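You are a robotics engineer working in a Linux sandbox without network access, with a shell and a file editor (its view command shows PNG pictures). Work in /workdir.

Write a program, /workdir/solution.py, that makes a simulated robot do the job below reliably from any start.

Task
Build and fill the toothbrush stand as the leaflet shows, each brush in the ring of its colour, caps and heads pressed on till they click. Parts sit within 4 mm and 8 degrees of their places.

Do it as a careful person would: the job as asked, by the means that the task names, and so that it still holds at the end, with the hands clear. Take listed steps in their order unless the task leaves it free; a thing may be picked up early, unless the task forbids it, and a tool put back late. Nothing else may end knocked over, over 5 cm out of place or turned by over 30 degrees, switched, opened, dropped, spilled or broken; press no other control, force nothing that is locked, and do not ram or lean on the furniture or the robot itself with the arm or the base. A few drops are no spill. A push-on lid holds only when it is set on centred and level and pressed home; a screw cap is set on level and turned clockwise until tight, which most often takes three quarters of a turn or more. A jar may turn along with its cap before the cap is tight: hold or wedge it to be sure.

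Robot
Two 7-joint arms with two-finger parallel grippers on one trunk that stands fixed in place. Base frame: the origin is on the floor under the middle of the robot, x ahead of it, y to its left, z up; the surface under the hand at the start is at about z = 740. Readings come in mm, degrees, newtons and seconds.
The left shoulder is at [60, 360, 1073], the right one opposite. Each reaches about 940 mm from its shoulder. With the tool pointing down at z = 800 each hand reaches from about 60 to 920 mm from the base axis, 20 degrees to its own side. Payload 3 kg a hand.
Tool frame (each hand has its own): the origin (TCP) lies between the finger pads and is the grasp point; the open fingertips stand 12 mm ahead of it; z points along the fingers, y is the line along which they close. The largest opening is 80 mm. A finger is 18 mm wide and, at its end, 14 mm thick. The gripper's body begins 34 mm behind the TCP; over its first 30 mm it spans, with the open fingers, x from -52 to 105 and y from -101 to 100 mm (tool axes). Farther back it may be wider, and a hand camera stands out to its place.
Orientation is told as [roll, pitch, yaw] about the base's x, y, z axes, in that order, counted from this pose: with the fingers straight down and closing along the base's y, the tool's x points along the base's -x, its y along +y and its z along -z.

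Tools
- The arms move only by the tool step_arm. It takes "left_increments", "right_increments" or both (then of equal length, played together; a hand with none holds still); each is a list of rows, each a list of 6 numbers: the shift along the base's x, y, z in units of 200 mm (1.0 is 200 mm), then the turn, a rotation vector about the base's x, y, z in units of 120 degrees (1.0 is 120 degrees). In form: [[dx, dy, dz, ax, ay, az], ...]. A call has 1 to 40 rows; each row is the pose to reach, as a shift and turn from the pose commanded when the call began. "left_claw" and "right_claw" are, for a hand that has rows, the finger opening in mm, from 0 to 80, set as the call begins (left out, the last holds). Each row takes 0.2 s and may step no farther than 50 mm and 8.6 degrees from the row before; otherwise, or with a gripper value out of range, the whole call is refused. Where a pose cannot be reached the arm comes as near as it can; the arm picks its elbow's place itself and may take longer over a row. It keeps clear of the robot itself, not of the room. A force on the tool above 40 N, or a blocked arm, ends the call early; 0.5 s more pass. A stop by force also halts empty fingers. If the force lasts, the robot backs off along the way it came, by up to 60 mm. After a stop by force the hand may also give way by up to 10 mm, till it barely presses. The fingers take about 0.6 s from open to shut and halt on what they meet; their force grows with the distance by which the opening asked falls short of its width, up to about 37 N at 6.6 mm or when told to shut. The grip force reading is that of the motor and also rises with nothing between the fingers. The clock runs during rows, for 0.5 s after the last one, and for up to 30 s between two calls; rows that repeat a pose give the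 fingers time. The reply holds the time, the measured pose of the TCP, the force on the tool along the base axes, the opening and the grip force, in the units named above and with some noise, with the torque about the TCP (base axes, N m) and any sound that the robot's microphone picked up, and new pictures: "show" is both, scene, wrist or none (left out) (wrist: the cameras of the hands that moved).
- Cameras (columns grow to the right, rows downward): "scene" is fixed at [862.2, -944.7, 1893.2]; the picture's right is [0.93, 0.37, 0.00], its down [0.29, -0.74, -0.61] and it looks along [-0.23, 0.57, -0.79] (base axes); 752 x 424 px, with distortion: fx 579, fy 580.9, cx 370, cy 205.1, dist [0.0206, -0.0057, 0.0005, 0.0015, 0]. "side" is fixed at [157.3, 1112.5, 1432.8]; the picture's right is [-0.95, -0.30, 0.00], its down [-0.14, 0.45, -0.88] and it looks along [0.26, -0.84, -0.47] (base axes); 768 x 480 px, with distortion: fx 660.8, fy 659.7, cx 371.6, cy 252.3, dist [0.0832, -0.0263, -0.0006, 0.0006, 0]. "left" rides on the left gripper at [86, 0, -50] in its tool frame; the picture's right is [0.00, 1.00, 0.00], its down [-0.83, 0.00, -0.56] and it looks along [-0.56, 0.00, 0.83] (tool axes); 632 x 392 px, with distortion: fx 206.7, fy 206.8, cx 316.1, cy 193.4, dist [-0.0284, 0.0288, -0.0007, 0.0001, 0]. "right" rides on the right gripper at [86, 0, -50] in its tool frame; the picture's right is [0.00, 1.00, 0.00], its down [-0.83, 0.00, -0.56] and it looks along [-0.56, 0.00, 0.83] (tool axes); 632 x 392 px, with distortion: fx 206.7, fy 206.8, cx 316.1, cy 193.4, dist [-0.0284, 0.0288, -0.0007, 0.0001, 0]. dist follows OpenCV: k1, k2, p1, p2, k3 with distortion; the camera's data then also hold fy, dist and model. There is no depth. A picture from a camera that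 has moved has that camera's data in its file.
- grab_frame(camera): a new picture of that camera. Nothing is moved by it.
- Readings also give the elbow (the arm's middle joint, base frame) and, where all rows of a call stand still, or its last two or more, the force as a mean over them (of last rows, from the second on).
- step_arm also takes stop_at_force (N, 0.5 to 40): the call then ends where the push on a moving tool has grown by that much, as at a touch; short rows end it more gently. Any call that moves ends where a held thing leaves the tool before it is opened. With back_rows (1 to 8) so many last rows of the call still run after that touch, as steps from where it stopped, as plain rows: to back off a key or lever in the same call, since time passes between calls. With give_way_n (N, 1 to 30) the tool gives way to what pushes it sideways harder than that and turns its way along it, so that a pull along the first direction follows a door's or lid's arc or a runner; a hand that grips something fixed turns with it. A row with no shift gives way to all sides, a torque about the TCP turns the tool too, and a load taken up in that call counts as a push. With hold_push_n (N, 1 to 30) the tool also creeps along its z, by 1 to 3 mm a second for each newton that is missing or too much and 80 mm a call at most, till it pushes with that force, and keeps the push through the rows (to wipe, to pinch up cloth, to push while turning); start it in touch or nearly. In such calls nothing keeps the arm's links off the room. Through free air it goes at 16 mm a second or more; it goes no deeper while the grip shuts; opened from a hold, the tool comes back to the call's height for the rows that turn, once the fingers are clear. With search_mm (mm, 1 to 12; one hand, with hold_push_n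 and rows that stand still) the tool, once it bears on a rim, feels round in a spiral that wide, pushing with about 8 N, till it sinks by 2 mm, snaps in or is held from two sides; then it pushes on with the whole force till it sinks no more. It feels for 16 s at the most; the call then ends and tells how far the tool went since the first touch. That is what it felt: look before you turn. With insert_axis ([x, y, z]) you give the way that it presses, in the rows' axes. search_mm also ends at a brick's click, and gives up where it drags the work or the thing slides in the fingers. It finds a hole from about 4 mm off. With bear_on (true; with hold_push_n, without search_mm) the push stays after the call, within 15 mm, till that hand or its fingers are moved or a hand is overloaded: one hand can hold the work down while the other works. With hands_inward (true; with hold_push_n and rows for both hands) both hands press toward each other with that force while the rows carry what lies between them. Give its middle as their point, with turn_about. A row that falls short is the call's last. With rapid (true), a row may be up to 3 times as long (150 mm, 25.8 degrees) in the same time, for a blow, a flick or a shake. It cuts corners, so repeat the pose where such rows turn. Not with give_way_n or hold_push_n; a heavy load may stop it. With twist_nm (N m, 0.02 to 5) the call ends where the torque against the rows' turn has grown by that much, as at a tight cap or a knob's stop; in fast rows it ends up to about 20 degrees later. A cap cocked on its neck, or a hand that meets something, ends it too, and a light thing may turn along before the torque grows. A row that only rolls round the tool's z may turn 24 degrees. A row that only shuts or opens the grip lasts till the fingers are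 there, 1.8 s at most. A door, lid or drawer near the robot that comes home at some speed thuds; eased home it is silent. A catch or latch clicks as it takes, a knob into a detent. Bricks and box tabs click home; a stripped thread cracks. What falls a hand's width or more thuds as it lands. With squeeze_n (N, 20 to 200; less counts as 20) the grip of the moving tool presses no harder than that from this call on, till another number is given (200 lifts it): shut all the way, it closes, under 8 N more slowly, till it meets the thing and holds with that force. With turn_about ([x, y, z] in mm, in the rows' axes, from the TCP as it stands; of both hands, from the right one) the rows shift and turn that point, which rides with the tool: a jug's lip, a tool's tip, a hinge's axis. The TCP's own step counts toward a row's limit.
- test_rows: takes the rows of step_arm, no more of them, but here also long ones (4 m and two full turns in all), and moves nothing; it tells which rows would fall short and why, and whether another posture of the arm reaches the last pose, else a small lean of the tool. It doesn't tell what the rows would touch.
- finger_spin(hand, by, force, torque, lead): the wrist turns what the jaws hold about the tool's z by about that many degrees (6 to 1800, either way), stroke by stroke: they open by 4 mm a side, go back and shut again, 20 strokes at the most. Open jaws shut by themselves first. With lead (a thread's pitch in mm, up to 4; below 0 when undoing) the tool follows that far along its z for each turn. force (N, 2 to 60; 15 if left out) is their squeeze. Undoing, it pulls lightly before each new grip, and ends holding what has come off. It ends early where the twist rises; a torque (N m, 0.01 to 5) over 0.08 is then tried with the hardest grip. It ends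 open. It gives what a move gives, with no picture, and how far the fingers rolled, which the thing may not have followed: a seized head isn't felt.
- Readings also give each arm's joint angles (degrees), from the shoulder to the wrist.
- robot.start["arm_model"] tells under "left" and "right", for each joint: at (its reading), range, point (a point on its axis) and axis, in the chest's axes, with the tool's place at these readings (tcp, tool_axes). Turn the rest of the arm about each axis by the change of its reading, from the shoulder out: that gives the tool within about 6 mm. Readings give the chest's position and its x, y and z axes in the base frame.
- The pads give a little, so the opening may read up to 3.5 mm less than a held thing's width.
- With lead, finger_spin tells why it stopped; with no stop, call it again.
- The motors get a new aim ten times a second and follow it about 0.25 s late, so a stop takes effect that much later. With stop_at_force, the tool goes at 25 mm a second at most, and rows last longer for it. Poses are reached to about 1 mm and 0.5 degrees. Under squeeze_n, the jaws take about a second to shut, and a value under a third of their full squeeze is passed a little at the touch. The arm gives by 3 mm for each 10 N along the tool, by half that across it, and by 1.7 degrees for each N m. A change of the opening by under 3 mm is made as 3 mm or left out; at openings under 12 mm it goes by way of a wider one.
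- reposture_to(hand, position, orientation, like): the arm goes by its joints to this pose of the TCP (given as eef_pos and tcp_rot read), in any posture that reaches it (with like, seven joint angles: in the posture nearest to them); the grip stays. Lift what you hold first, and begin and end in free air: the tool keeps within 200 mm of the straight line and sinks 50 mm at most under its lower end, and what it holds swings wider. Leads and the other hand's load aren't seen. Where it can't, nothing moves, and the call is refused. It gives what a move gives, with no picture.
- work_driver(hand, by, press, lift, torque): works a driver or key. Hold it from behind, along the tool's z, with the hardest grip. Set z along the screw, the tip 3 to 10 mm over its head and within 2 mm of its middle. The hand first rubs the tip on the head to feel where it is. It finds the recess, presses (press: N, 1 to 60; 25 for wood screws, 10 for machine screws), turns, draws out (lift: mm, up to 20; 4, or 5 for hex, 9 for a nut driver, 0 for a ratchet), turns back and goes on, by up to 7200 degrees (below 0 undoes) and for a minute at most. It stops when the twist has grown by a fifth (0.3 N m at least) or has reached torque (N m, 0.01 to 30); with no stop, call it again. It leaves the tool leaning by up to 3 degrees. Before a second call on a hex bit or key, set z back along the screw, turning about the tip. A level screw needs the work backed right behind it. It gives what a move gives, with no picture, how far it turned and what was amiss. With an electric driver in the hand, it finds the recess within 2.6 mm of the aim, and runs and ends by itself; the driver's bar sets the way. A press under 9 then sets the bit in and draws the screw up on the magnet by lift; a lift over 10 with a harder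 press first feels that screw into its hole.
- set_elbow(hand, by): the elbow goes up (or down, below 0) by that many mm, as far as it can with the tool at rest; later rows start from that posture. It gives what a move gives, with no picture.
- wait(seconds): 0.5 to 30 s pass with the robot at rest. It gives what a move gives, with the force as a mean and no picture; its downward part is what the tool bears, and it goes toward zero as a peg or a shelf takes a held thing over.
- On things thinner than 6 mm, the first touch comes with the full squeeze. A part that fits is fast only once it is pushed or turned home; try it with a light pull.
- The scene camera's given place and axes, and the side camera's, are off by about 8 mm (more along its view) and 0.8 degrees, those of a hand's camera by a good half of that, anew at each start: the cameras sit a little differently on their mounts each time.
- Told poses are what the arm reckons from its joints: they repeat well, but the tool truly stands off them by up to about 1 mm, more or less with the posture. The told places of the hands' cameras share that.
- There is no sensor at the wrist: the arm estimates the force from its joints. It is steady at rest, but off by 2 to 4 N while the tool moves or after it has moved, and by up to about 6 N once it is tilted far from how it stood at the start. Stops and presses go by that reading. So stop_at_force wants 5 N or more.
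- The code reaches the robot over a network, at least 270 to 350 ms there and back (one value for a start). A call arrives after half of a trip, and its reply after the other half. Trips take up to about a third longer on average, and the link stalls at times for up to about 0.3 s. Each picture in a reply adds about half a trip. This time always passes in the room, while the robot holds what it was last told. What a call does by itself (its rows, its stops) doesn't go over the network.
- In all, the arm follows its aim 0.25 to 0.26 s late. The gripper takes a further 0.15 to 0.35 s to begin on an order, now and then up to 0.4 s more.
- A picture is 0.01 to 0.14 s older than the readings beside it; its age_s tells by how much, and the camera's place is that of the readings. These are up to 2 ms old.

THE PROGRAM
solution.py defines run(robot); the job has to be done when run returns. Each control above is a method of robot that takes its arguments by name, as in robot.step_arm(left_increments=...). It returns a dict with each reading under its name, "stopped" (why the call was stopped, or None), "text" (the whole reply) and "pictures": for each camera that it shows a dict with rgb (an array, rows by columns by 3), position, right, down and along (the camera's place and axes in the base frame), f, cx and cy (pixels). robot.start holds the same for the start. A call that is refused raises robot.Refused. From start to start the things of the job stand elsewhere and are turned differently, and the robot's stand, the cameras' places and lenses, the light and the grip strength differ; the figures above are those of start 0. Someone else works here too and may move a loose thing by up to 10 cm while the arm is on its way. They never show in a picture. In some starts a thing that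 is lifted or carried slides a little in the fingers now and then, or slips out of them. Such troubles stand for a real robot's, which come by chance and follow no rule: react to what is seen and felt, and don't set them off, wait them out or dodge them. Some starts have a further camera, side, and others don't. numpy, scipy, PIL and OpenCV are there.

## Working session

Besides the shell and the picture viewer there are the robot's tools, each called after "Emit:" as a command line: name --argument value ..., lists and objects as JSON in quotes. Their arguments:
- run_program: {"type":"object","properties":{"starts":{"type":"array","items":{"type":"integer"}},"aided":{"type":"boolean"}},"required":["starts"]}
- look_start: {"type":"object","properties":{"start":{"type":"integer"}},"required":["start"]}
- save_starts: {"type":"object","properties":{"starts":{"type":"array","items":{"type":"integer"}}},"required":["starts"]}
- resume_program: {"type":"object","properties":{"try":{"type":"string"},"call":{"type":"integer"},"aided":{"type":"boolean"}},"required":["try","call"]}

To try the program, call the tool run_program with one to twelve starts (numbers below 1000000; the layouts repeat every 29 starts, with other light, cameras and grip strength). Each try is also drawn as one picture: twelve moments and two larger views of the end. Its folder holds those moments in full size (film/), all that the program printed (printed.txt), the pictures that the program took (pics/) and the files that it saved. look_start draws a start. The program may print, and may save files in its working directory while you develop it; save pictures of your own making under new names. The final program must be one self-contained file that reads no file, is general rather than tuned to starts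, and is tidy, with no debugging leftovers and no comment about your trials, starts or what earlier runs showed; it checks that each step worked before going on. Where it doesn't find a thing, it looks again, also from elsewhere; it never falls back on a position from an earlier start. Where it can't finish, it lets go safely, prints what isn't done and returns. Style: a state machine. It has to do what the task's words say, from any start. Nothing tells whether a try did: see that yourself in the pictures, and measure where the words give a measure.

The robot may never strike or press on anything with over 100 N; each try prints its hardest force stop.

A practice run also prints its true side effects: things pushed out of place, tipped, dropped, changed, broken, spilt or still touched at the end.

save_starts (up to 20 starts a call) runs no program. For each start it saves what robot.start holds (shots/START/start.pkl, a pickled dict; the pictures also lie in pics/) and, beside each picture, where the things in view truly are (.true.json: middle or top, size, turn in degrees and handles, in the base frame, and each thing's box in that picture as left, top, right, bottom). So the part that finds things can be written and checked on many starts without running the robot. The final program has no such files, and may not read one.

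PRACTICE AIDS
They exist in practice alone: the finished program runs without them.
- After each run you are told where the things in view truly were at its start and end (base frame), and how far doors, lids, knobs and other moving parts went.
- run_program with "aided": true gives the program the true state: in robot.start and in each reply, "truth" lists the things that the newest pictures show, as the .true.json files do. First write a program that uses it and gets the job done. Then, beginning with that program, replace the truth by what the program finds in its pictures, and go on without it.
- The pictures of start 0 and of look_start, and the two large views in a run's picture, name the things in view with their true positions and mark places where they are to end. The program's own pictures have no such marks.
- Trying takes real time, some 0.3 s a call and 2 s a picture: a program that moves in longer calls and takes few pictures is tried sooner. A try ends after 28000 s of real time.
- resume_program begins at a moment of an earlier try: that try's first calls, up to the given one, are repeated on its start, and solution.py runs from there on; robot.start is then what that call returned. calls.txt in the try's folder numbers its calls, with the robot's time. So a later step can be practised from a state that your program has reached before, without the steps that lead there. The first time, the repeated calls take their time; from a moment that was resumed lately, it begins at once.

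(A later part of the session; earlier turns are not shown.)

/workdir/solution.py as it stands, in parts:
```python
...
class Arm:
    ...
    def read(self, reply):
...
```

```bash
cd /workdir/w && cat p/10_model* p/20_vision*
```

```text
"""Builds the toothbrush stand and fills it, guided by the two hand cameras.

Every part has a model made of convex solids. The same models serve to find the parts
in the pictures, to fit their poses to the pictures' edges and to keep the hands clear.
Lengths are in mm, angles in degrees, forces in N.
"""
import collections
import contextlib
import copy
import functools
import heapq
import itertools
import math

import cv2
import numpy as np
from scipy.spatial.transform import Rotation

TABLE = 740.0
UP = np.array([0.0, 0.0, 1.0])


# ----------------------------------------------------------------------------- geometry

def turn(axis, angle):
    return Rotation.from_euler(axis, angle, degrees=True).as_matrix()


def from_vector(vector):
    return Rotation.from_rotvec(vector, degrees=True).as_matrix()


def to_vector(matrix):
    return Rotation.from_matrix(matrix).as_rotvec(degrees=True)


def wrap(angle, period=360.0):
    return (angle + period / 2) % period - period / 2


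def length(vector):
    return np.linalg.norm(vector, axis=-1)


def unit(vector):
    return vector / np.maximum(length(vector), 1e-9)[..., None]


def grid(*axes):
    return np.stack(np.meshgrid(*axes, indexing='ij'), -1).reshape(-1, len(axes))


def spaced(low, high, step):
    """The middles of equal steps of at most that length from low to high."""
    count = max(1, int(np.ceil((high - low) / step)))
    return low + (np.arange(count) + 0.5) * (high - low) / count


class Pose:
    def __init__(self, p=(0, 0, 0), R=np.eye(3)):
        self.p, self.R = np.array(p, float), np.array(R, float)

    def __mul__(self, other):
        return Pose(self.apply(other.p), self.R @ other.R)

    def inverse(self):
        return Pose(-self.R.T @ self.p, self.R.T)

    def apply(self, points):
        return np.asarray(points, float) @ self.R.T + self.p

    def local(self, points):
        return (np.asarray(points, float) - self.p) @ self.R

    def shifted(self, shift):
        return Pose(self.p + shift, self.R)

    def raised(self, height):
        return self.shifted(UP * height)

    @property
    def yaw(self):
        return np.degrees(np.arctan2(self.R[1, 0] - self.R[0, 1], self.R[0, 0] + self.R[1, 1]))

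    @property
    def lean(self):
        return np.degrees(np.arccos(np.clip(self.R[2, 2], -1, 1)))


def upright(x, y, z, yaw=0.0):
    return Pose((x, y, z), turn('z', yaw))


# ------------------------------------------------------------------------------- models

PAINTS = {
    'table': (93, 110, 130), 'wood': (132, 107, 74), 'hole': (67, 51, 32), 'white': (162, 162, 162),
    'grey': (103, 108, 116), 'dark': (38, 41, 45), 'steel': (112, 113, 116), 'yellow': (160, 135, 35),
    'teal': (38, 114, 118), 'pink': (132, 72, 98), 'green': (48, 102, 65), 'blue': (36, 64, 118),
    'orange': (140, 84, 30), 'pale': (135, 143, 152), 'sand': (132, 72, 98), 'unknown': (90, 90, 90)}
PAINT = {name: index for index, name in enumerate(PAINTS)}
RGB = np.array(list(PAINTS.values()), float)
# Paints whose look cannot be relied on, and paints that differ little from each other in shade.
VAGUE = tuple(PAINT[name] for name in ('unknown', 'steel', 'hole', 'sand'))
PALE = tuple(PAINT[name] for name in ('table', 'white', 'pale'))
COLOURS = ('pink', 'green', 'blue', 'orange')


class Solid:
    """A convex piece along its own z: a cone frustum with end radii a and b, or a box
    with half sides a and b. soft tells how far rounding draws in the edges at its two ends."""

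    def __init__(self, is_round, z0, z1, a, b, paint, pose, soft):
        self.is_round, self.z0, self.z1, self.a, self.b, self.soft = is_round, z0, z1, a, b, soft
        self.paint, self.pose, self.flat = PAINT[paint], pose, z1 - z0 < 0.2
        if is_round:
            angle = np.arange(24) * np.pi / 12
            slope = (a - b) / (z1 - z0)
            sides = np.c_[np.cos(angle), np.sin(angle), np.full(24, slope)]
            limits = np.full(24, a * np.cos(np.pi / 24) + slope * z0)
        else:
            sides, limits = np.array([[1, 0, 0], [-1, 0, 0], [0, 1, 0], [0, -1, 0]]), [a, a, b, b]
        normals = np.vstack([UP, -UP, sides])
        self.normals = unit(normals) @ pose.R.T
        self.limits = np.r_[z1, -z0, limits] / length(normals) + self.normals @ pose.p
        self.centre = pose.apply((0, 0, (z0 + z1) / 2))
        self.radius = np.hypot(max(a, b) if is_round else np.hypot(a, b), (z1 - z0) / 2)

    def entry(self, eye, rays):
        """How far each ray runs to the solid (infinite if it misses), and the face it meets."""
        rate = rays @ self.normals.T
        reach = (self.limits - self.normals @ eye) / np.where(np.abs(rate) < 1e-9, 1e-9, rate)
        inward = np.where(rate <= -1e-9, reach, -np.inf)
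        near, far = inward.max(1), np.where(rate > -1e-9, reach, np.inf).min(1)
        return np.where((near < far) & (near > 0), near, np.inf), self.normals[inward.argmax(1)]

    def distance(self, points):
        x, y, z = self.pose.local(points).T
        height = np.maximum(z - self.z1, self.z0 - z)
        if self.is_round:
            gaps = np.c_[np.hypot(x, y) - np.interp(z, [self.z0, self.z1], [self.a, self.b]), height]
        else:
            gaps = np.c_[np.abs(x) - self.a, np.abs(y) - self.b, height]
        return length(np.maximum(gaps, 0)) + np.minimum(gaps.max(1), 0)

    def creases(self):
        """Points on the solid's edges, the edges' directions, and the shifts that rounding gives them."""
        step = np.clip(self.radius / 6, 1.5, 6)
        ends = [(self.z1, self.b, self.soft[1], -1)] + ([] if self.flat else [(self.z0, self.a, self.soft[0], 1)])
        rows = []
        for z, radius, soft, inward in ends:
            if self.is_round:
                for angle in spaced(0, 2 * np.pi, min(step, 2.5) / radius):
                    c, s = np.cos(angle), np.sin(angle)
                    rows.append((radius * c, radius * s, z, -s, c, 0, -soft * c, -soft * s, soft * inward))
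                continue
            for side in (-1, 1):
                rows += [(x, side * self.b, z, 1, 0, 0, 0, -soft * side, soft * inward)
                         for x in spaced(1 - self.a, self.a - 1, min(step, self.a / 4))]
                rows += [(side * self.a, y, z, 0, 1, 0, -soft * side, 0, soft * inward)
                         for y in spaced(1 - self.b, self.b - 1, min(step, self.b / 4))]
        if not self.is_round and self.z1 - self.z0 > 5:
            rows += [(x * self.a, y * self.b, z, 0, 0, 1, -x * self.soft[1], -y * self.soft[1], 0)
                     for x, y, z in grid([-1, 1], [-1, 1], spaced(self.z0 + 1, self.z1 - 1, step))]
        points, ways, shifts = np.split(np.array(rows, float), 3, 1)
        return self.pose.apply(points), ways @ self.pose.R.T, shifts @ self.pose.R.T

    def outline(self, eye):
        """The creases and, of a round solid, the two lines of its silhouette as seen from eye."""
        points, ways, shifts = ([part] for part in self.creases)
        x, y, z = self.pose.local(eye)
        slope = (self.b - self.a) / (self.z1 - self.z0)
        ratio = (self.a + slope * (z - self.z0)) / max(np.hypot(x, y), 1e-6)
        if self.is_round and not self.flat and abs(ratio) < 0.95:
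            heights = spaced(self.z0, self.z1, 2.0)
            for side in (-1, 1):
                angle = np.arctan2(y, x) + side * np.arccos(ratio)
                out = np.array([np.cos(angle), np.sin(angle), 0])
                radii = self.a + slope * (heights - self.z0)
                points.append(self.pose.apply(radii[:, None] * out + heights[:, None] * UP))
                ways.append(np.tile(self.pose.R @ unit(out * slope + UP), (len(heights), 1)))
                shifts.append(np.zeros((len(heights), 3)))
        return np.vstack(points), np.vstack(ways), np.vstack(shifts)

    def moved(self, pose):
        return Solid(self.is_round, self.z0, self.z1, self.a, self.b, list(PAINTS)[self.paint],
                     pose * self.pose, self.soft)


def rod(z0, z1, r0, r1, paint, x=0.0, y=0.0, R=np.eye(3), z=0.0, soft=(0, 0)):
    return Solid(True, z0, z1, r0, r1, paint, Pose((x, y, z), R), soft)


def box(z0, z1, half_x, half_y, paint, x=0.0, y=0.0, R=np.eye(3), z=0.0, soft=(0, 0)):
    return Solid(False, z0, z1, half_x, half_y, paint, Pose((x, y, z), R), soft)


def disc(z, radius, paint, x=0.0, y=0.0):
    return rod(z, z + 0.05, radius, radius, paint, x, y)


RINGS = dict(zip(COLOURS, (-78.0, -26.0, 26.0, 78.0)))
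TO_FRONT = turn('x', 90)


def model(kind, colour='white'):
    """The solids of a thing, in its own frame: the origin under its middle, its front towards -y."""
    if kind == 'base':
        return ([box(0, 18, 140, 72, 'wood'), disc(18, 16, 'hole', -28, -36), disc(18, 12.5, 'hole', 28, -36)]
                + [disc(18, 13.5, 'hole', x, 40) for x in RINGS.values()]
                + [box(18, 18.05, 6, 22.9, 'hole', x, 40) for x in (-122, 122)]
                + [rod(18, 27.8, 23.6, 21.7, 'grey', x, -36, soft=(0, 0.7)) for x in (-96, 96)])
    if kind == 'shelf':
        return ([box(0, 10, 136, 22, 'wood', soft=(0.1, 0.1))] + [disc(10, 4.6, 'hole', x) for x in (-122, 122)]
                + [disc(10.2, 19, ring, x) for ring, x in RINGS.items()]
                + [disc(10.25, 13.7, 'hole', x) for x in RINGS.values()])
    if kind == 'handle':
        return [rod(0, 14.2, 12.6, 12.6, 'white', soft=(0.6, 0)), rod(14.2, 92.1, 12.7, 12.8, colour),
                rod(92.1, 103.8, 12.8, 11.8, 'white'), rod(103.8, 112.5, 11.8, 8.2, 'white'),
                rod(112.5, 128, 2.3, 2.3, 'steel'), rod(11, 12.9, 4.55, 4.55, 'white', z=82.3, R=TO_FRONT)]
    if kind == 'head':
        tufts = [rod(3.5, 10, 1.15, 1.15, colour, 4.4 * np.cos(angle), z=57.5 + 4.4 * np.sin(angle), R=TO_FRONT)
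                 for angle in np.radians(range(36, 360, 72))]
        return [rod(0, 17.4, 7.35, 7.6, colour, soft=(0.15, 0)), rod(17.4, 30.5, 7.6, 4.2, 'white'),
                rod(30.5, 54, 4.2, 3.5, 'white'), rod(-1.4, 3.5, 6.5, 6.5, 'white', z=57.4, R=TO_FRONT),
                rod(3.5, 9.9, 4.2, 4.2, 'pale', z=57.5, R=TO_FRONT)] + tufts
    return {
        'board': lambda: [box(0, 58, 5, 22, 'wood', soft=(0.2, 0.2)), rod(58, 78, 4.1, 4.1, 'steel', soft=(0, 0.4))],
        'cap': lambda: [rod(0, 14, 9.6, 10.1, 'white', soft=(0.3, 0.45)), disc(-0.05, 4.3, 'grey')],
        'cup': lambda: [rod(0, 70, 26.5, 22.4, 'white', soft=(-0.3, 0.55))],
        'timer': lambda: [rod(0, 16.1, 11.8, 11.8, 'yellow', soft=(0.7, 0)), disc(16.1, 11.8, 'unknown'),
                          rod(16.1, 22.8, 8.3, 8.3, 'sand'), rod(22.8, 28.6, 8.3, 5.7, 'sand'),
                          rod(56.9, 68, 11.8, 11.8, 'yellow', soft=(0, 0.2))],
        'dispenser': lambda: [rod(0, 78, 15.1, 15.1, 'pale', soft=(0.4, 0)), rod(78, 97.7, 15, 14.4, 'teal', soft=(0, 0.45))],
        'holder': lambda: [box(0, 17, 55, 34, 'dark')],
        'rack': lambda: [box(0, 6, 99.5, 44, 'dark'), box(6, 25, 99.5, 22, 'dark', 0, 22)],
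        'rest': lambda: [box(0, 6.2, 119, 25, 'dark')] + [box(6.2, 17, 5, 25, 'dark', x) for x in (-52, 52)],
        'leaflet': lambda: [box(0, 330, 210, 1, 'white', R=turn('x', -30))],
    }[kind]()


class Thing:
    def __init__(self, kind, pose, colour='white', solids=None):
        self.kind, self.colour, self.pose, self.height = kind, colour, pose, pose.p[2]
        self.solids = solids or model(kind, colour)
        self.middle = np.mean([solid.centre for solid in self.solids], 0)
        self.radius = max(length(solid.centre - self.middle) + solid.radius for solid in self.solids)
        self.group, self.origin = [self], None

    def __str__(self):
        return self.kind if self.colour == 'white' else f'{self.colour} {self.kind}'

    @property
    def centre(self):
        return self.pose.apply(self.middle)

    def skeleton(self):
        return np.vstack([solid.creases[0] for solid in self.solids if not solid.flat])

    @property
    def points(self):
        return self.pose.apply(self.skeleton)

    def distance(self, points):
        local = self.pose.local(points)
        return np.min([solid.distance(local) for solid in self.solids if not solid.flat], 0)

    def clearance(self, others, enough=25.0):
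        """The smallest gap to other things; no more than enough is told."""
        own = self.points
        low, high, least = own.min(0) - enough, own.max(0) + enough, enough
        for other in others:
            if other is self or length(other.centre - self.centre) > other.radius + self.radius + enough:
                continue
            theirs = other.points
            near = theirs[((theirs > low) & (theirs < high)).all(1)]
            mine = own[((own > theirs.min(0) - enough) & (own < theirs.max(0) + enough)).all(1)]
            for thing, points in ((self, near), (other, mine)):
                if len(points):
                    least = min(least, thing.distance(points).min())
        return least

    def level(self):
        """Stands the thing upright at the height of what bears it, where that is known."""
        if self.height is not None:
            self.pose = upright(*self.pose.p[:2], self.height, self.pose.yaw)

    def join(self, group):
        """Leaves the things it stood with and stands with these from now on."""
        self.group.remove(self)
        self.group = group
        group.append(self)

    def carry_to(self, pose):
        """Moves the thing together with those it stands with."""
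        change = pose * self.pose.inverse()
        for member in self.group:
            member.pose = change * member.pose


def within(eye, rays, centre, radius):
    """Which of the rays (unit vectors) pass through that ball."""
    offset = centre - eye
    return rays @ offset > np.sqrt(max(offset @ offset - radius ** 2, 0)) if length(offset) > radius \
        else np.ones(len(rays), bool)


def cast(things, eye, rays):
    """What each ray meets first: its distance, paint, surface normal and the thing's index."""
    depth = np.where(rays[:, 2] < -1e-3, (TABLE - 0.01 - eye[2]) / np.minimum(rays[:, 2], -1e-3), 1e5)
    paint, owner = np.full(len(rays), PAINT['table']), np.full(len(rays), -1)
    normal = np.tile(UP, (len(rays), 1))
    for index, thing in enumerate(things):
        near = np.flatnonzero(within(eye, rays, thing.centre, thing.radius))
        origin, ways = thing.pose.local(eye), rays[near] @ thing.pose.R
        for solid in thing.solids if len(near) else ():
            some = within(origin, ways, solid.centre, solid.radius)
            if some.any():
                reach, face = solid.entry(origin, ways[some])
                first = reach < depth[near[some]]
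                hit = near[some][first]
                depth[hit], paint[hit], owner[hit] = reach[first], solid.paint, index
                normal[hit] = face[first] @ thing.pose.R.T
    return depth, paint, normal, owner


# ------------------------------------------------------------------------------- vision
< truncated lines 330-352 >
...ht - paint_light
    misfit = ((red - paint_red) ** 2 + (blue - paint_blue) ** 2) / spread ** 2 \
        + (shade / np.where(shade < 0, np.float32(0.33), np.float32(0.22))) ** 2
    return (1 + misfit / 8) ** -4


class Lens:
    """What is learnt of one hand camera: how it is off on its mount and the table's hue in it."""

    def __init__(self):
        self.mount, self.hue, self.gains = np.zeros(6), None, np.ones(3, np.float32)


class View:
    """A picture of a hand camera, free of distortion and balanced on the table's colour."""

    def __init__(self, picture, tool, opening, lens, load=None):
        self.tool, self.opening, self.lens, self.offset = tool, opening, lens, np.zeros(3)
        self.load = [copy.copy(load)] if load else []
        self.told = Pose(picture['position'], np.array([picture[k] for k in ('right', 'down', 'along')]).T)
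        self.focal = np.array([picture['f'], picture.get('fy', picture['f'])])
        self.centre = np.array([picture['cx'], picture['cy']])
        self.size = np.array(picture['rgb'].shape[1::-1])
        matrix = np.array([[self.focal[0], 0, self.centre[0]], [0, self.focal[1], self.centre[1]], [0, 0, 1]])
        source, _ = cv2.initUndistortRectifyMap(matrix, np.array(picture.get('dist', [0] * 5), float), None, matrix,
                                                tuple(self.size), cv2.CV_32FC2)
        self.inside = ((source > 2) & (source < self.size - 3)).all(-1)
        self.image = cv2.remap(picture['rgb'].astype(np.float32), source, None, cv2.INTER_CUBIC)
        self.update()
        self.balance()
        self.image = cv2.GaussianBlur(self.image * lens.gains, (0, 0), 0.6)

    def update(self):
        """Takes over the latest corrections of the camera's place."""
        mount = self.lens.mount
        self.camera = (self.told * Pose(mount[:3], from_vector(mount[3:]))).shifted(self.offset)
        self.eye = self.camera.p
        hidden = (~self.inside).astype(np.uint8)
        for side, (near, z0, far, z1) in itertools.product((-1, 1), FINGER_OUTLINE):
            corners = [(x, side * (self.opening / 2 + y), z) for x in (-9.5, 9.5)
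                       for span, z in ((near, z0), (far, z1)) for y in span]
            pixels = np.round(self.project(self.tool.apply(corners))).astype(np.int32)
            cv2.fillConvexPoly(hidden, cv2.convexHull(pixels), 1)
        hidden[-24:] = 1
        margin = 5 if mount.any() else 21
        self.usable = 1.0 - cv2.dilate(hidden, np.ones((margin, margin), np.uint8)).astype(np.float32)

    def balance(self):
        """Finds the gains that give the table, the bluest large surface in view, its usual colour."""
        pixels = grid(*(np.arange(4, size, 6) for size in self.size))
        colours = sample(self.image, pixels)[(sample(self.usable, pixels) > 0.5) & (self.rays(pixels)[:, 2] < -0.3)]
        red, blue, light = chroma(colours)
        tint = blue - red
        if self.lens.hue is None:
            self.lens.hue = np.percentile(tint, 88, method='nearest')
            for _ in range(4):
                self.lens.hue = np.percentile(tint[np.abs(tint - self.lens.hue) < 0.06], 50, method='nearest')
        table = np.abs(tint - self.lens.hue) < 0.06
        if table.sum() > 100:
            lit = np.median(colours[table & (light >= np.median(light[table]))], 0)
            self.lens.gains = (RGB[PAINT['table']] / np.maximum(lit, 1)).astype(np.float32)

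    def project(self, points):
        local = self.camera.local(points)
        return local[..., :2] / np.maximum(local[..., 2:], 1e-3) * self.focal + self.centre

    def rays(self, pixels):
        return unit(np.c_[(pixels - self.centre) / self.focal, np.ones(len(pixels))] @ self.camera.R.T)

    def shows(self, points):
        return sample(self.usable, np.clip(self.project(points), -9, 9999)) > 0.99

    def paints(self):
        """For each paint a picture of how surely a pixel shows it."""
        like = likeness(self.image)
        return np.moveaxis(like / (like.max(-1, keepdims=True) + 0.01), -1, 0).astype(np.float32).copy()

    def explained(self, things):
        """A picture of how surely each pixel shows one of these things."""
        covered = {}
        for thing in things + self.load:
            for solid in thing.solids:
                points = thing.pose.apply(solid.creases[0])
                points = points[self.camera.local(points)[:, 2] > 20]
                if len(points) > 2:
                    mask = covered.setdefault(solid.paint, np.zeros(self.usable.shape, np.float32))
                    cv2.fillConvexPoly(mask, cv2.convexHull(np.round(self.project(points)).astype(np.int32)), 1)
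        shares = [cv2.dilate(mask, np.ones((3, 3))) * self.paints[paint] for paint, mask in covered.items()]
        return np.clip(2 * np.max(shares, 0), 0, 1) if shares else np.float32(0)


class Edges:
    """The edges of a thing that a view should show, and the colour step across each.

    The hand shades what it holds and takes it before any background, so there any step counts;
    likewise between pale things and the table, where shade can turn the step round.
    """

    def __init__(self, view, thing, scene):
        self.view, self.thing, self.any_step = view, thing, thing in view.load
        origin = thing.pose.local(view.eye)
        points, ways, shifts = (np.vstack(part) for part in zip(*(solid.outline(origin) for solid in thing.solids)))
        seen = view.shows(thing.pose.apply(points))
        self.points, self.ways = points[seen], ways[seen]
        self.step, self.sides, self.loose = np.zeros((0, 3)), np.zeros((2, 0), int), np.zeros(0, bool)
        if not seen.any():
            return
        world, pixels, across = self.placed()
        scene = [thing] + [other for other in scene + view.load if other is not thing]
        probes = np.vstack([pixels, pixels - 1.3 * across, pixels + 1.3 * across])
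        depth, paint, normal, owner = (part.reshape(3, len(pixels), *part.shape[1:])
                                       for part in cast(scene, view.eye, view.rays(probes)))
        distance = length(world - view.eye)
        colour = RGB[paint] * (0.64 + 0.36 * np.maximum(normal[..., 2:], 0))
        step, mean = colour[2] - colour[1], unit(colour[2] + colour[1])
        step -= 0.6 * mean * (step * mean).sum(1, keepdims=True)
        covered = ((owner[1:] != 0) & (depth[1:] < distance + 3)).any(0)
        keep = (depth[0] > distance - 1.5) & (owner[1:] == 0).any(0) & ~covered
        keep &= (owner[1] != owner[2]) | (paint[1] != paint[2]) if self.any_step else length(step) > 11
        keep &= (paint[1:] != PAINT['unknown']).all(0)
        self.points, self.ways = (points + shifts)[seen][keep], self.ways[keep]
        self.step, self.sides = step[keep], paint[1:, keep]
        self.loose = self.any_step | (np.isin(self.sides, PALE).all(0) & (self.sides[0] != self.sides[1]))

    def placed(self):
        world = self.thing.pose.apply(self.points)
        pixels = self.view.project(world)
        along = unit(self.view.project(world + 0.1 * self.ways @ self.thing.pose.R.T) - pixels)
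        return world, pixels, along[:, ::-1] * (1, -1)

    def measure(self, reach):
        """For each edge point: whether the picture has that edge within reach pixels, how far
        off it lies, the point, and the pixels by which it moves per mm."""
        world, pixels, across = self.placed()
        offsets = np.arange(-np.ceil(reach) - 1, np.ceil(reach) + 1.1, 0.5)
        line = pixels[:, None] + offsets[:, None] * across[:, None]
        profile = sample(self.view.image, line)
        rise, offsets = profile[:, 2:] - profile[:, :-2], offsets[1:-1]
        slope = np.where(self.loose[:, None], length(rise), (rise * unit(self.step)[:, None]).sum(2))
        size = np.where(self.loose, 60.0, length(self.step))
        before, at, after = slope[:, :-2], slope[:, 1:-1], slope[:, 2:]
        peaks = (at >= before) & (at > after) & (sample(self.view.usable, line[:, 2:-2]) > 0.99)
        merit = np.minimum(at, 0.35 * size[:, None]) / (1 + (offsets[1:-1] / reach) ** 2 * 1.5)
        rows, best = np.arange(len(at)), np.where(peaks, merit, 0).argmax(1)
        before, at, after = before[rows, best], at[rows, best], after[rows, best]
        found = peaks[rows, best] & (at > np.maximum(2.5, 0.07 * size))
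        gap = offsets[best + 1] + 0.25 * (before - after) / np.minimum(before - 2 * at + after, -1e-6)
        local = self.view.camera.local(world)
        scaled = across * self.view.focal
        rate = np.c_[scaled, -(scaled * local[:, :2]).sum(1) / local[:, 2]] / local[:, 2:]
        return found, gap, world, rate @ self.view.camera.R.T

    def matched(self):
        """Which edge points the picture bears out, in place and in colour."""
        if not len(self.points):
            return np.zeros(0, bool)
        found, gap, _, rate = self.measure(2)
        if self.any_step:
            return found & (np.abs(gap) < 1.0)
        _, pixels, across = self.placed()
        like = likeness(sample(self.view.image, pixels + np.array([-2.0, 2.0])[:, None, None] * across))
        fitting = np.take_along_axis(like, self.sides[..., None], 2)[..., 0] > 0.1 * like.max(2)
        return found & (np.abs(gap) < np.maximum(1.3, 0.8 * length(rate))) & fitting.any(0)


def quality(views, thing, scene):
    """The share of a thing's edge points that the views bear out, and their number."""
    matched = np.concatenate([Edges(view, thing, scene).matched() for view in views])
    return matched.sum() / (len(matched) + 4), len(matched)


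# How far a thing may be off along x, y, z and round them, by what is known of it.
STANDING = (30, 30, 0.01, 0.01, 0.01, 10)
TUMBLED = (30, 30, 3, 5, 5, 10)
LEANING = (6, 6, 6, 8, 8, 8)
ASKEW = (3, 3, 2, 2, 2, 2)
LET_GO = (3, 3, 2, 2, 2, 8)
STAND = (3, 3, 0.7, 0.05, 0.05, 1)
CLOSE_UP = (3, 3, 0.15, 0.05, 0.05, 0.3)
GUIDED = (0.5, 0.5, 0.2, 0.3, 0.3, 0.3)


def adjust(views, freedoms, scene, reaches=(5, 3, 2, 1.5), frame=None, calibrate=False):
    """Fits the poses of things to the views' edges, and the cameras' mounts too if asked.

    freedoms tells for each thing how far it may be off along x, y, z and round them: in the
    axes and about the origin of frame, or else in the room's axes about the thing's foot.
    """
    things = list(freedoms)
    lenses = list(dict.fromkeys(view.lens for view in views)) if calibrate else []
    spreads = np.concatenate([freedoms[thing] for thing in things] + [(6, 6, 6, 1, 1, 1)] * len(lenses)
                             + [(0.3, 0.3, 0.3)] * (len(views) * calibrate))
    frames = {thing: frame or Pose(thing.pose.p) for thing in things}
    total = np.zeros(len(spreads))
    for stage, reach in enumerate(reaches):
        if stage % 2 == 0:
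            sets = [Edges(view, thing, scene) for view in views for thing in things]
        blocks = []
        for edges in (edges for edges in sets if len(edges.points)):
            view, axes = edges.view, frames[edges.thing]
            found, gap, world, rate = edges.measure(reach)
            columns = [6 * things.index(edges.thing) + np.arange(6)]
            slopes = [rate @ axes.R, np.radians(np.cross(world - axes.p, rate)) @ axes.R]
            if calibrate:
                columns += [6 * (len(things) + lenses.index(view.lens)) + np.arange(6),
                            6 * (len(things) + len(lenses)) + 3 * views.index(view) + np.arange(3)]
                slopes += [-rate @ view.camera.R, -np.radians(np.cross(world - view.eye, rate)) @ view.camera.R, -rate]
            blocks.append((np.concatenate(columns), np.hstack(slopes)[found], gap[found]))
        change = np.zeros(len(spreads))
        for scale in reach * np.array([0.5, 0.35, 0.25, 0.2, 0.2]):
            system, right = np.diag(spreads ** -2.0), -total * spreads ** -2.0
            for columns, slopes, gap in blocks:
                weight = 1 / (1 + ((gap - slopes @ change[columns]) / scale) ** 2) / (0.5 + scale) ** 2
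                system[np.ix_(columns, columns)] += slopes.T @ (slopes * weight[:, None])
                right[columns] += slopes.T @ (gap * weight)
            change = np.linalg.solve(system, right)
        total += change
        for thing, twist in zip(things, change[:6 * len(things)].reshape(-1, 6)):
            axes = frames[thing]
            thing.pose = axes * Pose(twist[:3], from_vector(twist[3:])) * axes.inverse() * thing.pose
            frames[thing] = axes.shifted(axes.R @ twist[:3])
        if calibrate:
            rest = change[6 * len(things):]
            for lens, twist in zip(lenses, rest[:6 * len(lenses)].reshape(-1, 6)):
                lens.mount = lens.mount + twist
            for view, shift in zip(views, rest[6 * len(lenses):].reshape(-1, 3)):
                view.offset = view.offset + shift
                view.update()


def shifted_in_hand(views, scene, knocked):
    """The held part's pose if the views show that it has slid between the pads, or else None.

    The camera rides with the part, so the two pictures differ only in their background; the later counts twice.
    A part that has been knocked against something is more likely to have swung round the pads.
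    A cap is too short for a swing to show.
    """
    load, tool = views[-1].load[0], views[-1].tool
    start, twins = load.pose, [copy.copy(views[-1]) for _ in range(3)]
    twins[0].image = views[0].image

    def support():
        sets = [edges for edges in (Edges(twin, load, scene) for twin in twins) if len(edges.points)]
        matched = np.concatenate([edges.matched()[np.abs(edges.placed()[2][:, 1]) > 0.6] for edges in sets] + [[]])
        slide = abs(load.pose.p[2] - start.p[2])
        return matched.sum() / (len(matched) + 8) + 0.2 * coverage(twins[1:2], load, scene) - 0.004 * slide

    def fitted(pose, freedom):
        load.pose = pose
        adjust(twins, {load: freedom}, scene, (4, 3, 2, 1.5), frame=Pose(tool.p, stance(heading(tool))))
        return support(), load.pose

    before = twins[0].project(load.points)
    drops = np.arange(-5, 13, 2.5) if load.kind in ('cap', 'shelf') else np.arange(-2.5, 21, 2.5)
    results = [fitted(start.raised(-drop), (0.02, 0.02, 3, 0.02, 0.02, 0.02)) for drop in drops]
    for swing, drop in itertools.product(range(-12, 13, 4), (-2, 1, 5)) if load.kind != 'cap' else ():
        share, pose = fitted((tool * Pose(R=turn('y', swing)) * tool.inverse() * start).raised(-drop),
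                             (0.2, 0.02, 3, 0.02, 3, 0.02))
        results.append((share - (0.04 if knocked else 0.1), pose))
    share, best = max(results, key=lambda result: result[0])
    load.pose = start
    moved = np.percentile(length(twins[0].project(best.apply(load.skeleton)) - before), 80)
    matters = length((best.p - start.p) * (2, 2, 1)) > 1.6
    return best if matters and moved > (3.5 if load.kind == 'cap' else 2.0) and share > support() + 0.06 else None
```

```bash
cd /workdir && awk 'length>120' solution.py | wc -l; grep -n "print(" solution.py; grep -n -i -E "truth|pickle|open\(|debug|trial|start [0-9]|TODO|earlier run" solution.py; python3 - <<'E'
import ast,re,collections
src=open('/workdir/solution.py').read()
t=ast.parse(src)
names=[]
for n in ast.walk(t):
    if isinstance(n,(ast.FunctionDef,ast.ClassDef)): names.append(n.name)
for n in t.body:
    if isinstance(n,ast.Assign):
        for x in n.targets:
            for y in ast.walk(x):
                if isinstance(y,ast.Name): names.append(y.id)
    if isinstance(n,ast.Import):
        names+= [a.asname or a.name for a in n.names]
for n in names:
    if len(re.findall(r'\b'+n+r'\b',src))<2 and not n.startswith('__'): print('unused',n)
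# unused locals
for f in ast.walk(t):
    if isinstance(f,ast.FunctionDef):
        st=collections.Counter(); ld=collections.Counter()
        for x in ast.walk(f):
            if isinstance(x,ast.Name):
                (st if isinstance(x.ctx,ast.Store) else ld)[x.id]+=1
        for a in f.args.args:
            if a.arg!='self' and not ld[a.arg]: print('unused arg',f.name,a.arg)
        for k in st:
            if not ld[k] and k!='_': print('unused local',f.name,k)
# attributes
at=collections.Counter(); al=collections.Counter()
for x in ast.walk(t):
    if isinstance(x,ast.Attribute):
        (at if isinstance(x.ctx,ast.Store) else al)[x.attr]+=1
print([k for k in at if not al[k]])
E
```

```text
15
2016:            print('A hand could not be taken back to its place.')
2018:        print(f'Not done: {", ".join(missing)}.' if missing else 'The stand is built and filled.')
777:    trial, others, results = copy.copy(part), [thing for thing in scene if thing is not part], []
778:    for trial.pose in hints:
779:        results.append(fitted_belief(views, trial, others, ASKEW))
780:    for trial.pose in rest_poses(part):
781:        results.append(search(views, trial, others, low, high, count=4, freedom=TUMBLED))
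785:        trial.pose = Pose(pivot, from_vector(18 * turn('z', yaw)[:, 0])) * start.shifted(-pivot)
786:        results.append(fitted_belief(views, trial, others, LEANING))
1294:    ends, trial = [], copy.copy(part)
1296:        trial.pose = Pose(place, turn('z', yaw) @ axes)
1297:        trial.pose = trial.pose.raised(TABLE + hover - trial.points[:, 2].min())
1298:        if table.room(trial.points).min() > 10 and trial.clearance([t for t in scene if t is not part]) > 20:
1299:            ends.append(End(trial.pose, None, cost + rank / 3))
[]
```

Emit:
run_program --starts '[400,403,406,409,412]'

```text
start 400: the program ran to its end; ended at 870 s after 329 calls; force stops 0; side effects: none; picture: runs/027_start400/film.png
truly, at the start (base frame, mm): bamboo base middle [551.0, 21.0, 753.0], turned -70.0 degrees; side board middle [655.0, 301.0, 784.0], turned -110.0 degrees; rinsing cup middle [541.0, 328.0, 775.0], turned -164.0 degrees; side board middle [635.0, 245.0, 784.0], turned -110.0 degrees; rinsing cup middle [436.0, 367.0, 775.0], turned 21.0 degrees; brush shelf middle [776.0, 345.0, 762.0], turned -76.0 degrees; pink brush handle middle [732.0, -333.0, 810.0], turned -91.0 degrees; green brush handle middle [734.0, -233.0, 810.0], turned -91.0 degrees; blue brush handle middle [731.0, -383.0, 810.0], turned -91.0 degrees; orange brush handle middle [733.0, -283.0, 810.0], turned -91.0 degrees; toothpaste dispenser middle [611.0, -376.0, 789.0], turned -86.0 degrees; sand timer middle [423.0, -190.0, 774.0], turned -146.0 degrees; pin cap middle [715.0, 60.0, 747.0], turned -48.0 degrees; pin cap middle [492.0, 230.0, 747.0], turned 61.0 degrees; pink brush head middle [683.0, -282.0, 778.0], turned -91.0 degrees; green brush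 head middle [681.0, -382.0, 778.0], turned -91.0 degrees
truly, at the end (base frame, mm): bamboo base middle [551.0, 21.0, 753.0], turned -70.0 degrees; side board middle [630.0, -80.0, 787.0], turned -70.0 degrees; rinsing cup middle [484.0, 98.0, 793.0], turned -160.0 degrees; side board middle [546.0, 149.0, 787.0], turned -69.0 degrees; rinsing cup middle [550.0, -82.0, 793.0], turned -166.0 degrees; brush shelf middle [589.0, 35.0, 811.0], turned -70.0 degrees; pink brush handle middle [561.0, 107.0, 812.0], turned -70.0 degrees; green brush handle middle [579.0, 59.0, 812.0], turned -70.0 degrees; blue brush handle middle [597.0, 10.0, 812.0], turned -70.0 degrees; orange brush handle middle [615.0, -38.0, 812.0], turned -70.0 degrees; toothpaste dispenser middle [507.0, 35.0, 797.0], turned -88.0 degrees; sand timer middle [527.0, -18.0, 782.0], turned -136.0 degrees; pin cap middle [546.0, 149.0, 823.0], turned -50.0 degrees; pin cap middle [630.0, -80.0, 823.0], turned 62.0 degrees; pink brush head middle [560.0, 107.0, 892.0], turned -69.0 degrees; green brush head middle [578.0, 58.0, 892.0], turned -70.0 degrees
The stand is built and filled.

start 403: the program ran to its end; ended at 858 s after 330 calls; force stops 0; side effects: none; picture: runs/027_start403/film.png
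truly, at the start (base frame, mm): bamboo base middle [517.0, 24.0, 753.0], turned -94.0 degrees; side board middle [624.0, 365.0, 784.0], turned -111.0 degrees; rinsing cup middle [767.0, 124.0, 775.0], turned -44.0 degrees; side board middle [602.0, 309.0, 784.0], turned -111.0 degrees; rinsing cup middle [465.0, 234.0, 775.0], turned -147.0 degrees; brush shelf middle [787.0, 395.0, 762.0], turned -89.0 degrees; pink brush handle middle [707.0, -318.0, 810.0], turned -87.0 degrees; green brush handle middle [701.0, -218.0, 810.0], turned -87.0 degrees; blue brush handle middle [710.0, -368.0, 810.0], turned -87.0 degrees; orange brush handle middle [704.0, -268.0, 810.0], turned -87.0 degrees; toothpaste dispenser middle [726.0, -28.0, 789.0], turned -133.0 degrees; sand timer middle [778.0, -262.0, 774.0], turned 154.0 degrees; pin cap middle [572.0, 503.0, 747.0], turned -73.0 degrees; pin cap middle [631.0, 459.0, 747.0], turned -160.0 degrees; pink brush head middle [654.0, -271.0, 778.0], turned -87.0 degrees; green brush head middle [660.0, -370.0, 778.0], turned -87.0 degrees
truly, at the end (base frame, mm): bamboo base middle [517.0, 24.0, 753.0], turned -94.0 degrees; side board middle [548.0, -100.0, 787.0], turned -94.0 degrees; rinsing cup middle [488.0, 122.0, 793.0], turned -48.0 degrees; side board middle [566.0, 143.0, 787.0], turned -94.0 degrees; rinsing cup middle [475.0, -69.0, 793.0], turned 9.0 degrees; brush shelf middle [558.0, 21.0, 811.0], turned -94.0 degrees; pink brush handle middle [563.0, 99.0, 812.0], turned -92.0 degrees; green brush handle middle [560.0, 47.0, 812.0], turned -94.0 degrees; blue brush handle middle [555.0, -5.0, 812.0], turned -94.0 degrees; orange brush handle middle [551.0, -57.0, 812.0], turned -95.0 degrees;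 toothpaste dispenser middle [484.0, 55.0, 797.0], turned -134.0 degrees; sand timer middle [479.0, -1.0, 782.0], turned 149.0 degrees; pin cap middle [548.0, -100.0, 823.0], turned -77.0 degrees; pin cap middle [566.0, 143.0, 823.0], turned -164.0 degrees; pink brush head middle [562.0, 99.0, 892.0], turned -93.0 degrees; green brush head middle [559.0, 47.0, 892.0], turned -95.0 degrees
The stand is built and filled.

start 406: the program ran to its end; ended at 991 s after 354 calls; force stops 0; side effects: none; picture: runs/027_start406/film.png
truly, at the start (base frame, mm): bamboo base middle [531.0, -144.0, 753.0], turned 178.0 degrees; side board middle [513.0, 161.0, 784.0], turned -60.0 degrees; rinsing cup middle [414.0, 411.0, 775.0], turned 20.0 degrees; side board middle [543.0, 109.0, 784.0], turned -60.0 degrees; rinsing cup middle [471.0, -1.0, 775.0], turned -146.0 degrees; brush shelf middle [695.0, 221.0, 762.0], turned -62.0 degrees; pink brush handle middle [663.0, -426.0, 810.0], turned -72.0 degrees; green brush handle middle [633.0, -331.0, 810.0], turned -72.0 degrees; blue brush handle middle [678.0, -474.0, 810.0], turned -72.0 degrees; orange brush handle middle [648.0, -378.0, 810.0], turned -72.0 degrees; toothpaste dispenser middle [549.0, -594.0, 789.0], turned -152.0 degrees; sand timer middle [337.0, -209.0, 774.0], turned 138.0 degrees; pin cap middle [608.0, 388.0, 747.0], turned 129.0 degrees; pin cap middle [568.0, 267.0, 747.0], turned -47.0 degrees; pink brush head middle [600.0, -394.0, 778.0], turned -72.0 degrees; green brush head middle [630.0, -489.0, 778.0], turned -72.0 degrees
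truly, at the end (base frame, mm): bamboo base middle [531.0, -144.0, 753.0], turned 178.0 degrees; side board middle [409.0, -180.0, 787.0], turned -2.0 degrees; rinsing cup middle [437.0, -105.0, 793.0], turned 71.0 degrees; side board middle [652.0, -187.0, 787.0], turned 178.0 degrees; rinsing cup middle [629.0, -111.0, 793.0], turned -145.0 degrees; brush shelf middle [530.0, -184.0, 811.0], turned 178.0 degrees; pink brush handle middle [609.0, -185.0, 812.0], turned 179.0 degrees; green brush handle middle [556.0, -185.0, 812.0], turned 174.0 degrees; blue brush handle middle [504.0, -182.0, 812.0], turned 178.0 degrees; orange brush handle middle [452.0, -181.0, 812.0], turned 178.0 degrees; toothpaste dispenser middle [561.0, -109.0, 797.0], turned -156.0 degrees; sand timer middle [504.0, -108.0, 782.0], turned 56.0 degrees; pin cap middle [409.0, -180.0, 823.0], turned 126.0 degrees; pin cap middle [652.0, -187.0, 823.0], turned -167.0 degrees; pink brush head middle [609.0, -184.0, 892.0], turned 178.0 degrees; green brush head middle [556.0, -184.0, 892.0], turned 179.0 degrees
The stand is built and filled.

start 409: the program ran to its end; ended at 885 s after 333 calls; force stops 0; side effects: none; picture: runs/027_start409/film.png
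truly, at the start (base frame, mm): bamboo base middle [495.0, 81.0, 753.0], turned -170.0 degrees; side board middle [426.0, 285.0, 784.0], turned -72.0 degrees; rinsing cup middle [559.0, 350.0, 775.0], turned -122.0 degrees; side board middle [444.0, 228.0, 784.0], turned -72.0 degrees; rinsing cup middle [565.0, 469.0, 775.0], turned -36.0 degrees; brush shelf middle [742.0, 352.0, 762.0], turned -87.0 degrees; pink brush handle middle [658.0, -339.0, 810.0], turned -88.0 degrees; green brush handle middle [654.0, -239.0, 810.0], turned -88.0 degrees; blue brush handle middle [660.0, -389.0, 810.0], turned -88.0 degrees; orange brush handle middle [656.0, -289.0, 810.0], turned -88.0 degrees; toothpaste dispenser middle [506.0, -53.0, 789.0], turned -170.0 degrees; sand timer middle [614.0, -123.0, 774.0], turned -74.0 degrees; pin cap middle [600.0, 267.0, 747.0], turned -140.0 degrees; pin cap middle [447.0, 423.0, 747.0], turned -109.0 degrees; pink brush head middle [606.0, -291.0, 778.0], turned -88.0 degrees; green brush head middle [610.0, -391.0, 778.0], turned -88.0 degrees
truly, at the end (base frame, mm): bamboo base middle [495.0, 81.0, 753.0], turned -170.0 degrees; side board middle [382.0, 21.0, 787.0], turned -170.0 degrees; rinsing cup middle [584.0, 133.0, 793.0], turned -120.0 degrees; side board middle [622.0, 63.0, 787.0], turned -170.0 degrees; rinsing cup middle [395.0, 100.0, 793.0], turned -38.0 degrees; brush shelf middle [502.0, 42.0, 811.0], turned -170.0 degrees; pink brush handle middle [579.0, 56.0, 812.0], turned -170.0 degrees; green brush handle middle [528.0, 45.0, 812.0], turned -172.0 degrees; blue brush handle middle [476.0, 37.0, 812.0], turned -170.0 degrees; orange brush handle middle [425.0, 28.0, 812.0], turned -171.0 degrees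; toothpaste dispenser middle [516.0, 121.0, 797.0], turned -19.0 degrees; sand timer middle [462.0, 112.0, 782.0], turned -71.0 degrees; pin cap middle [622.0, 63.0, 823.0], turned -141.0 degrees; pin cap middle [382.0, 21.0, 823.0], turned -109.0 degrees; pink brush head middle [579.0, 57.0, 892.0], turned -169.0 degrees; green brush head middle [528.0, 47.0, 892.0], turned -170.0 degrees
The stand is built and filled.

start 412: the program ran to its end; ended at 909 s after 344 calls; force stops 0; side effects: none; picture: runs/027_start412/film.png
truly, at the start (base frame, mm): bamboo base middle [615.0, -74.0, 753.0], turned -161.0 degrees; side board middle [552.0, 237.0, 784.0], turned -74.0 degrees; rinsing cup middle [467.0, 263.0, 775.0], turned 82.0 degrees; side board middle [569.0, 179.0, 784.0], turned -74.0 degrees; rinsing cup middle [597.0, 340.0, 775.0], turned -116.0 degrees; brush shelf middle [713.0, 359.0, 762.0], turned -89.0 degrees; pink brush handle middle [721.0, -380.0, 810.0], turned -94.0 degrees; green brush handle middle [728.0, -280.0, 810.0], turned -94.0 degrees; blue brush handle middle [717.0, -430.0, 810.0], turned -94.0 degrees; orange brush handle middle [725.0, -330.0, 810.0], turned -94.0 degrees; toothpaste dispenser middle [588.0, -330.0, 789.0], turned -150.0 degrees; sand timer middle [426.0, -103.0, 774.0], turned 71.0 degrees; pin cap middle [640.0, 126.0, 747.0], turned 86.0 degrees; pin cap middle [520.0, 498.0, 747.0], turned -87.0 degrees; pink brush head middle [675.0, -327.0, 778.0], turned -94.0 degrees; green brush head middle [667.0, -426.0, 778.0], turned -94.0 degrees
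truly, at the end (base frame, mm): bamboo base middle [615.0, -74.0, 753.0], turned -161.0 degrees; side board middle [513.0, -152.0, 787.0], turned 19.0 degrees; rinsing cup middle [512.0, -71.0, 793.0], turned -176.0 degrees; side board middle [744.0, -72.0, 787.0], turned -161.0 degrees; rinsing cup middle [694.0, -9.0, 793.0], turned -118.0 degrees; brush shelf middle [628.0, -112.0, 811.0], turned -161.0 degrees; pink brush handle middle [702.0, -87.0, 812.0], turned -162.0 degrees; green brush handle middle [653.0, -104.0, 812.0], turned -160.0 degrees; blue brush handle middle [603.0, -121.0, 812.0], turned -161.0 degrees; orange brush handle middle [555.0, -137.0, 812.0], turned -161.0 degrees; toothpaste dispenser middle [630.0, -32.0, 797.0], turned -154.0 degrees; sand timer middle [576.0, -49.0, 782.0], turned -25.0 degrees; pin cap middle [744.0, -72.0, 823.0], turned 87.0 degrees; pin cap middle [513.0, -152.0, 823.0], turned -88.0 degrees; pink brush head middle [701.0, -86.0, 892.0], turned -162.0 degrees; green brush head middle [652.0, -102.0, 892.0], turned -162.0 degrees
The stand is built and filled.
```

```bash
cd /workdir; ls runs/027_start406; cat runs/027_start406/printed.txt | head; ls w/*.py
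```

```text
calls.txt
film
film.png
pics
printed.txt
solution.py
The stand is built and filled.
w/ba0.py
w/ba1.py
w/build.py
w/dev.py
w/e1.py
w/e2.py
w/e3.py
w/ed.py
w/exp_head.py
w/fg.py
w/fg2.py
w/geo.py
w/lay.py
w/lay2.py
w/mk.py
w/mont.py
w/ov0.py
w/p2.py
w/p3.py
w/prof.py
w/pv.py
w/s1.py
w/s2.py
w/s3.py
w/s4.py
w/s5.py
w/st.py
w/sv.py
w/t1.py
w/t10.py
w/t11.py
w/t12.py
w/t13.py
w/t14.py
w/t15.py
w/t16.py
w/t17.py
w/t18.py
w/t19.py
w/t2.py
w/t20.py
w/t21.py
w/t22.py
w/t23.py
w/t24.py
w/t25.py
w/t26.py
w/t27.py
w/t28.py
w/t29.py
w/t3.py
w/t4.py
w/t5.py
w/t6.py
w/t7.py
w/t8.py
w/t9.py
w/tail.py
w/v1.py
w/x_draw.py
w/x_drop.py
w/x_servo.py
w/x_shape.py
```

View /workdir/runs/027_start406/film.png

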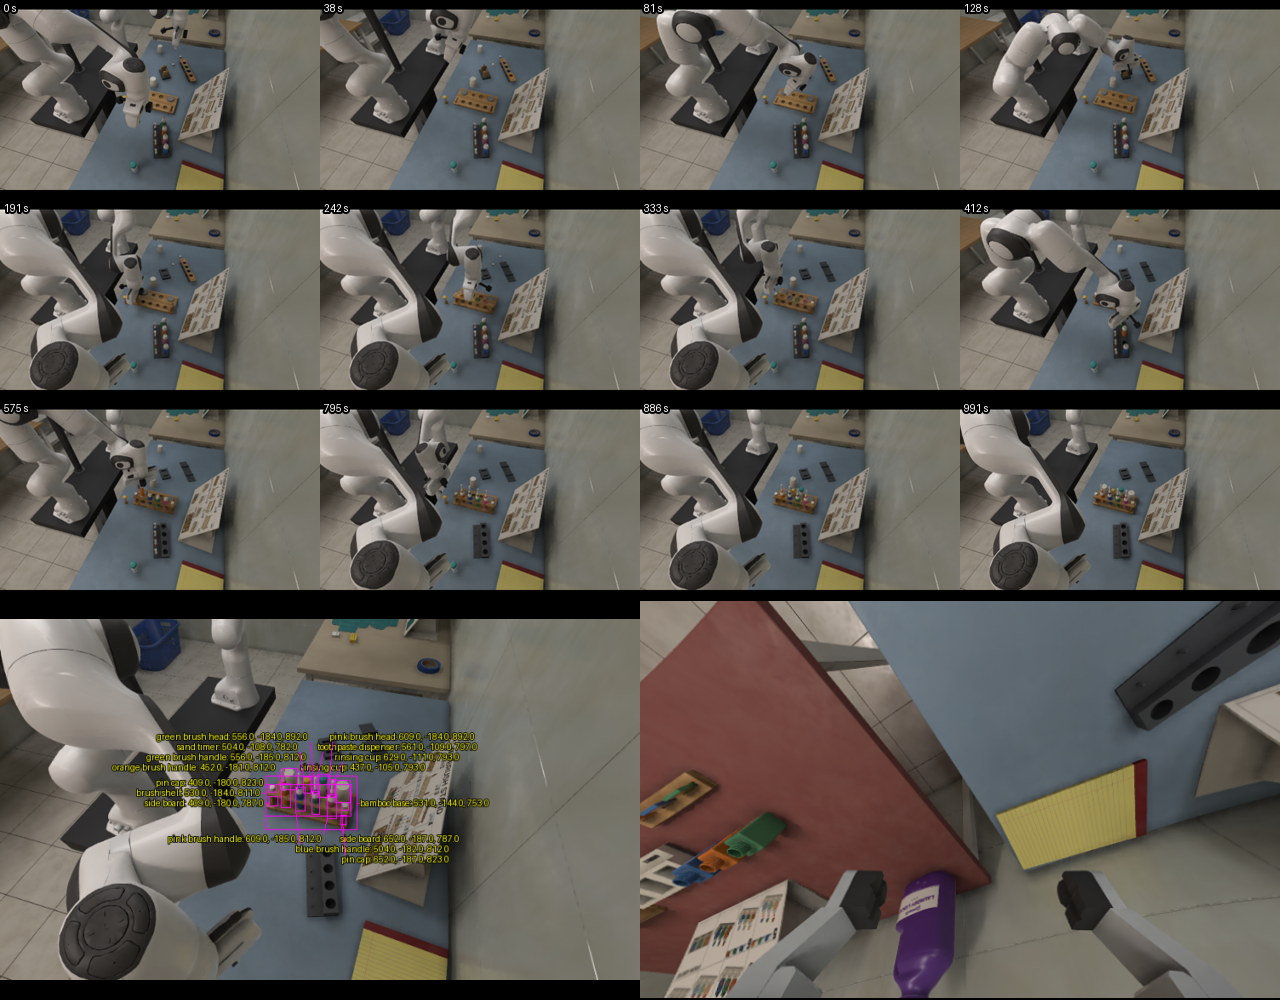

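```bash
cd /workdir; tail -5 runs/027_start406/calls.txt | cut -c1-300; grep -c -i click runs/027_start*/calls.txt; ls runs/027_start406/pics | tail -8; ls runs/027_start406/film
```

```text
350 976.5 s test_rows
351 980.2 s step_arm
352 980.9 s test_rows
353 984.6 s step_arm
354 991.1 s step_arm
runs/027_start400/calls.txt:0
runs/027_start403/calls.txt:0
runs/027_start406/calls.txt:0
runs/027_start409/calls.txt:0
runs/027_start412/calls.txt:0
397_left.json
397_left.png
400_right.json
400_right.png
402_right.json
402_right.png
404_right.json
404_right.png
00_0s.png
01_38s.png
02_81s.png
03_128s.png
04_191s.png
05_242s.png
06_333s.png
07_412s.png
08_575s.png
09_795s.png
10_886s.png
11_991s.png
```

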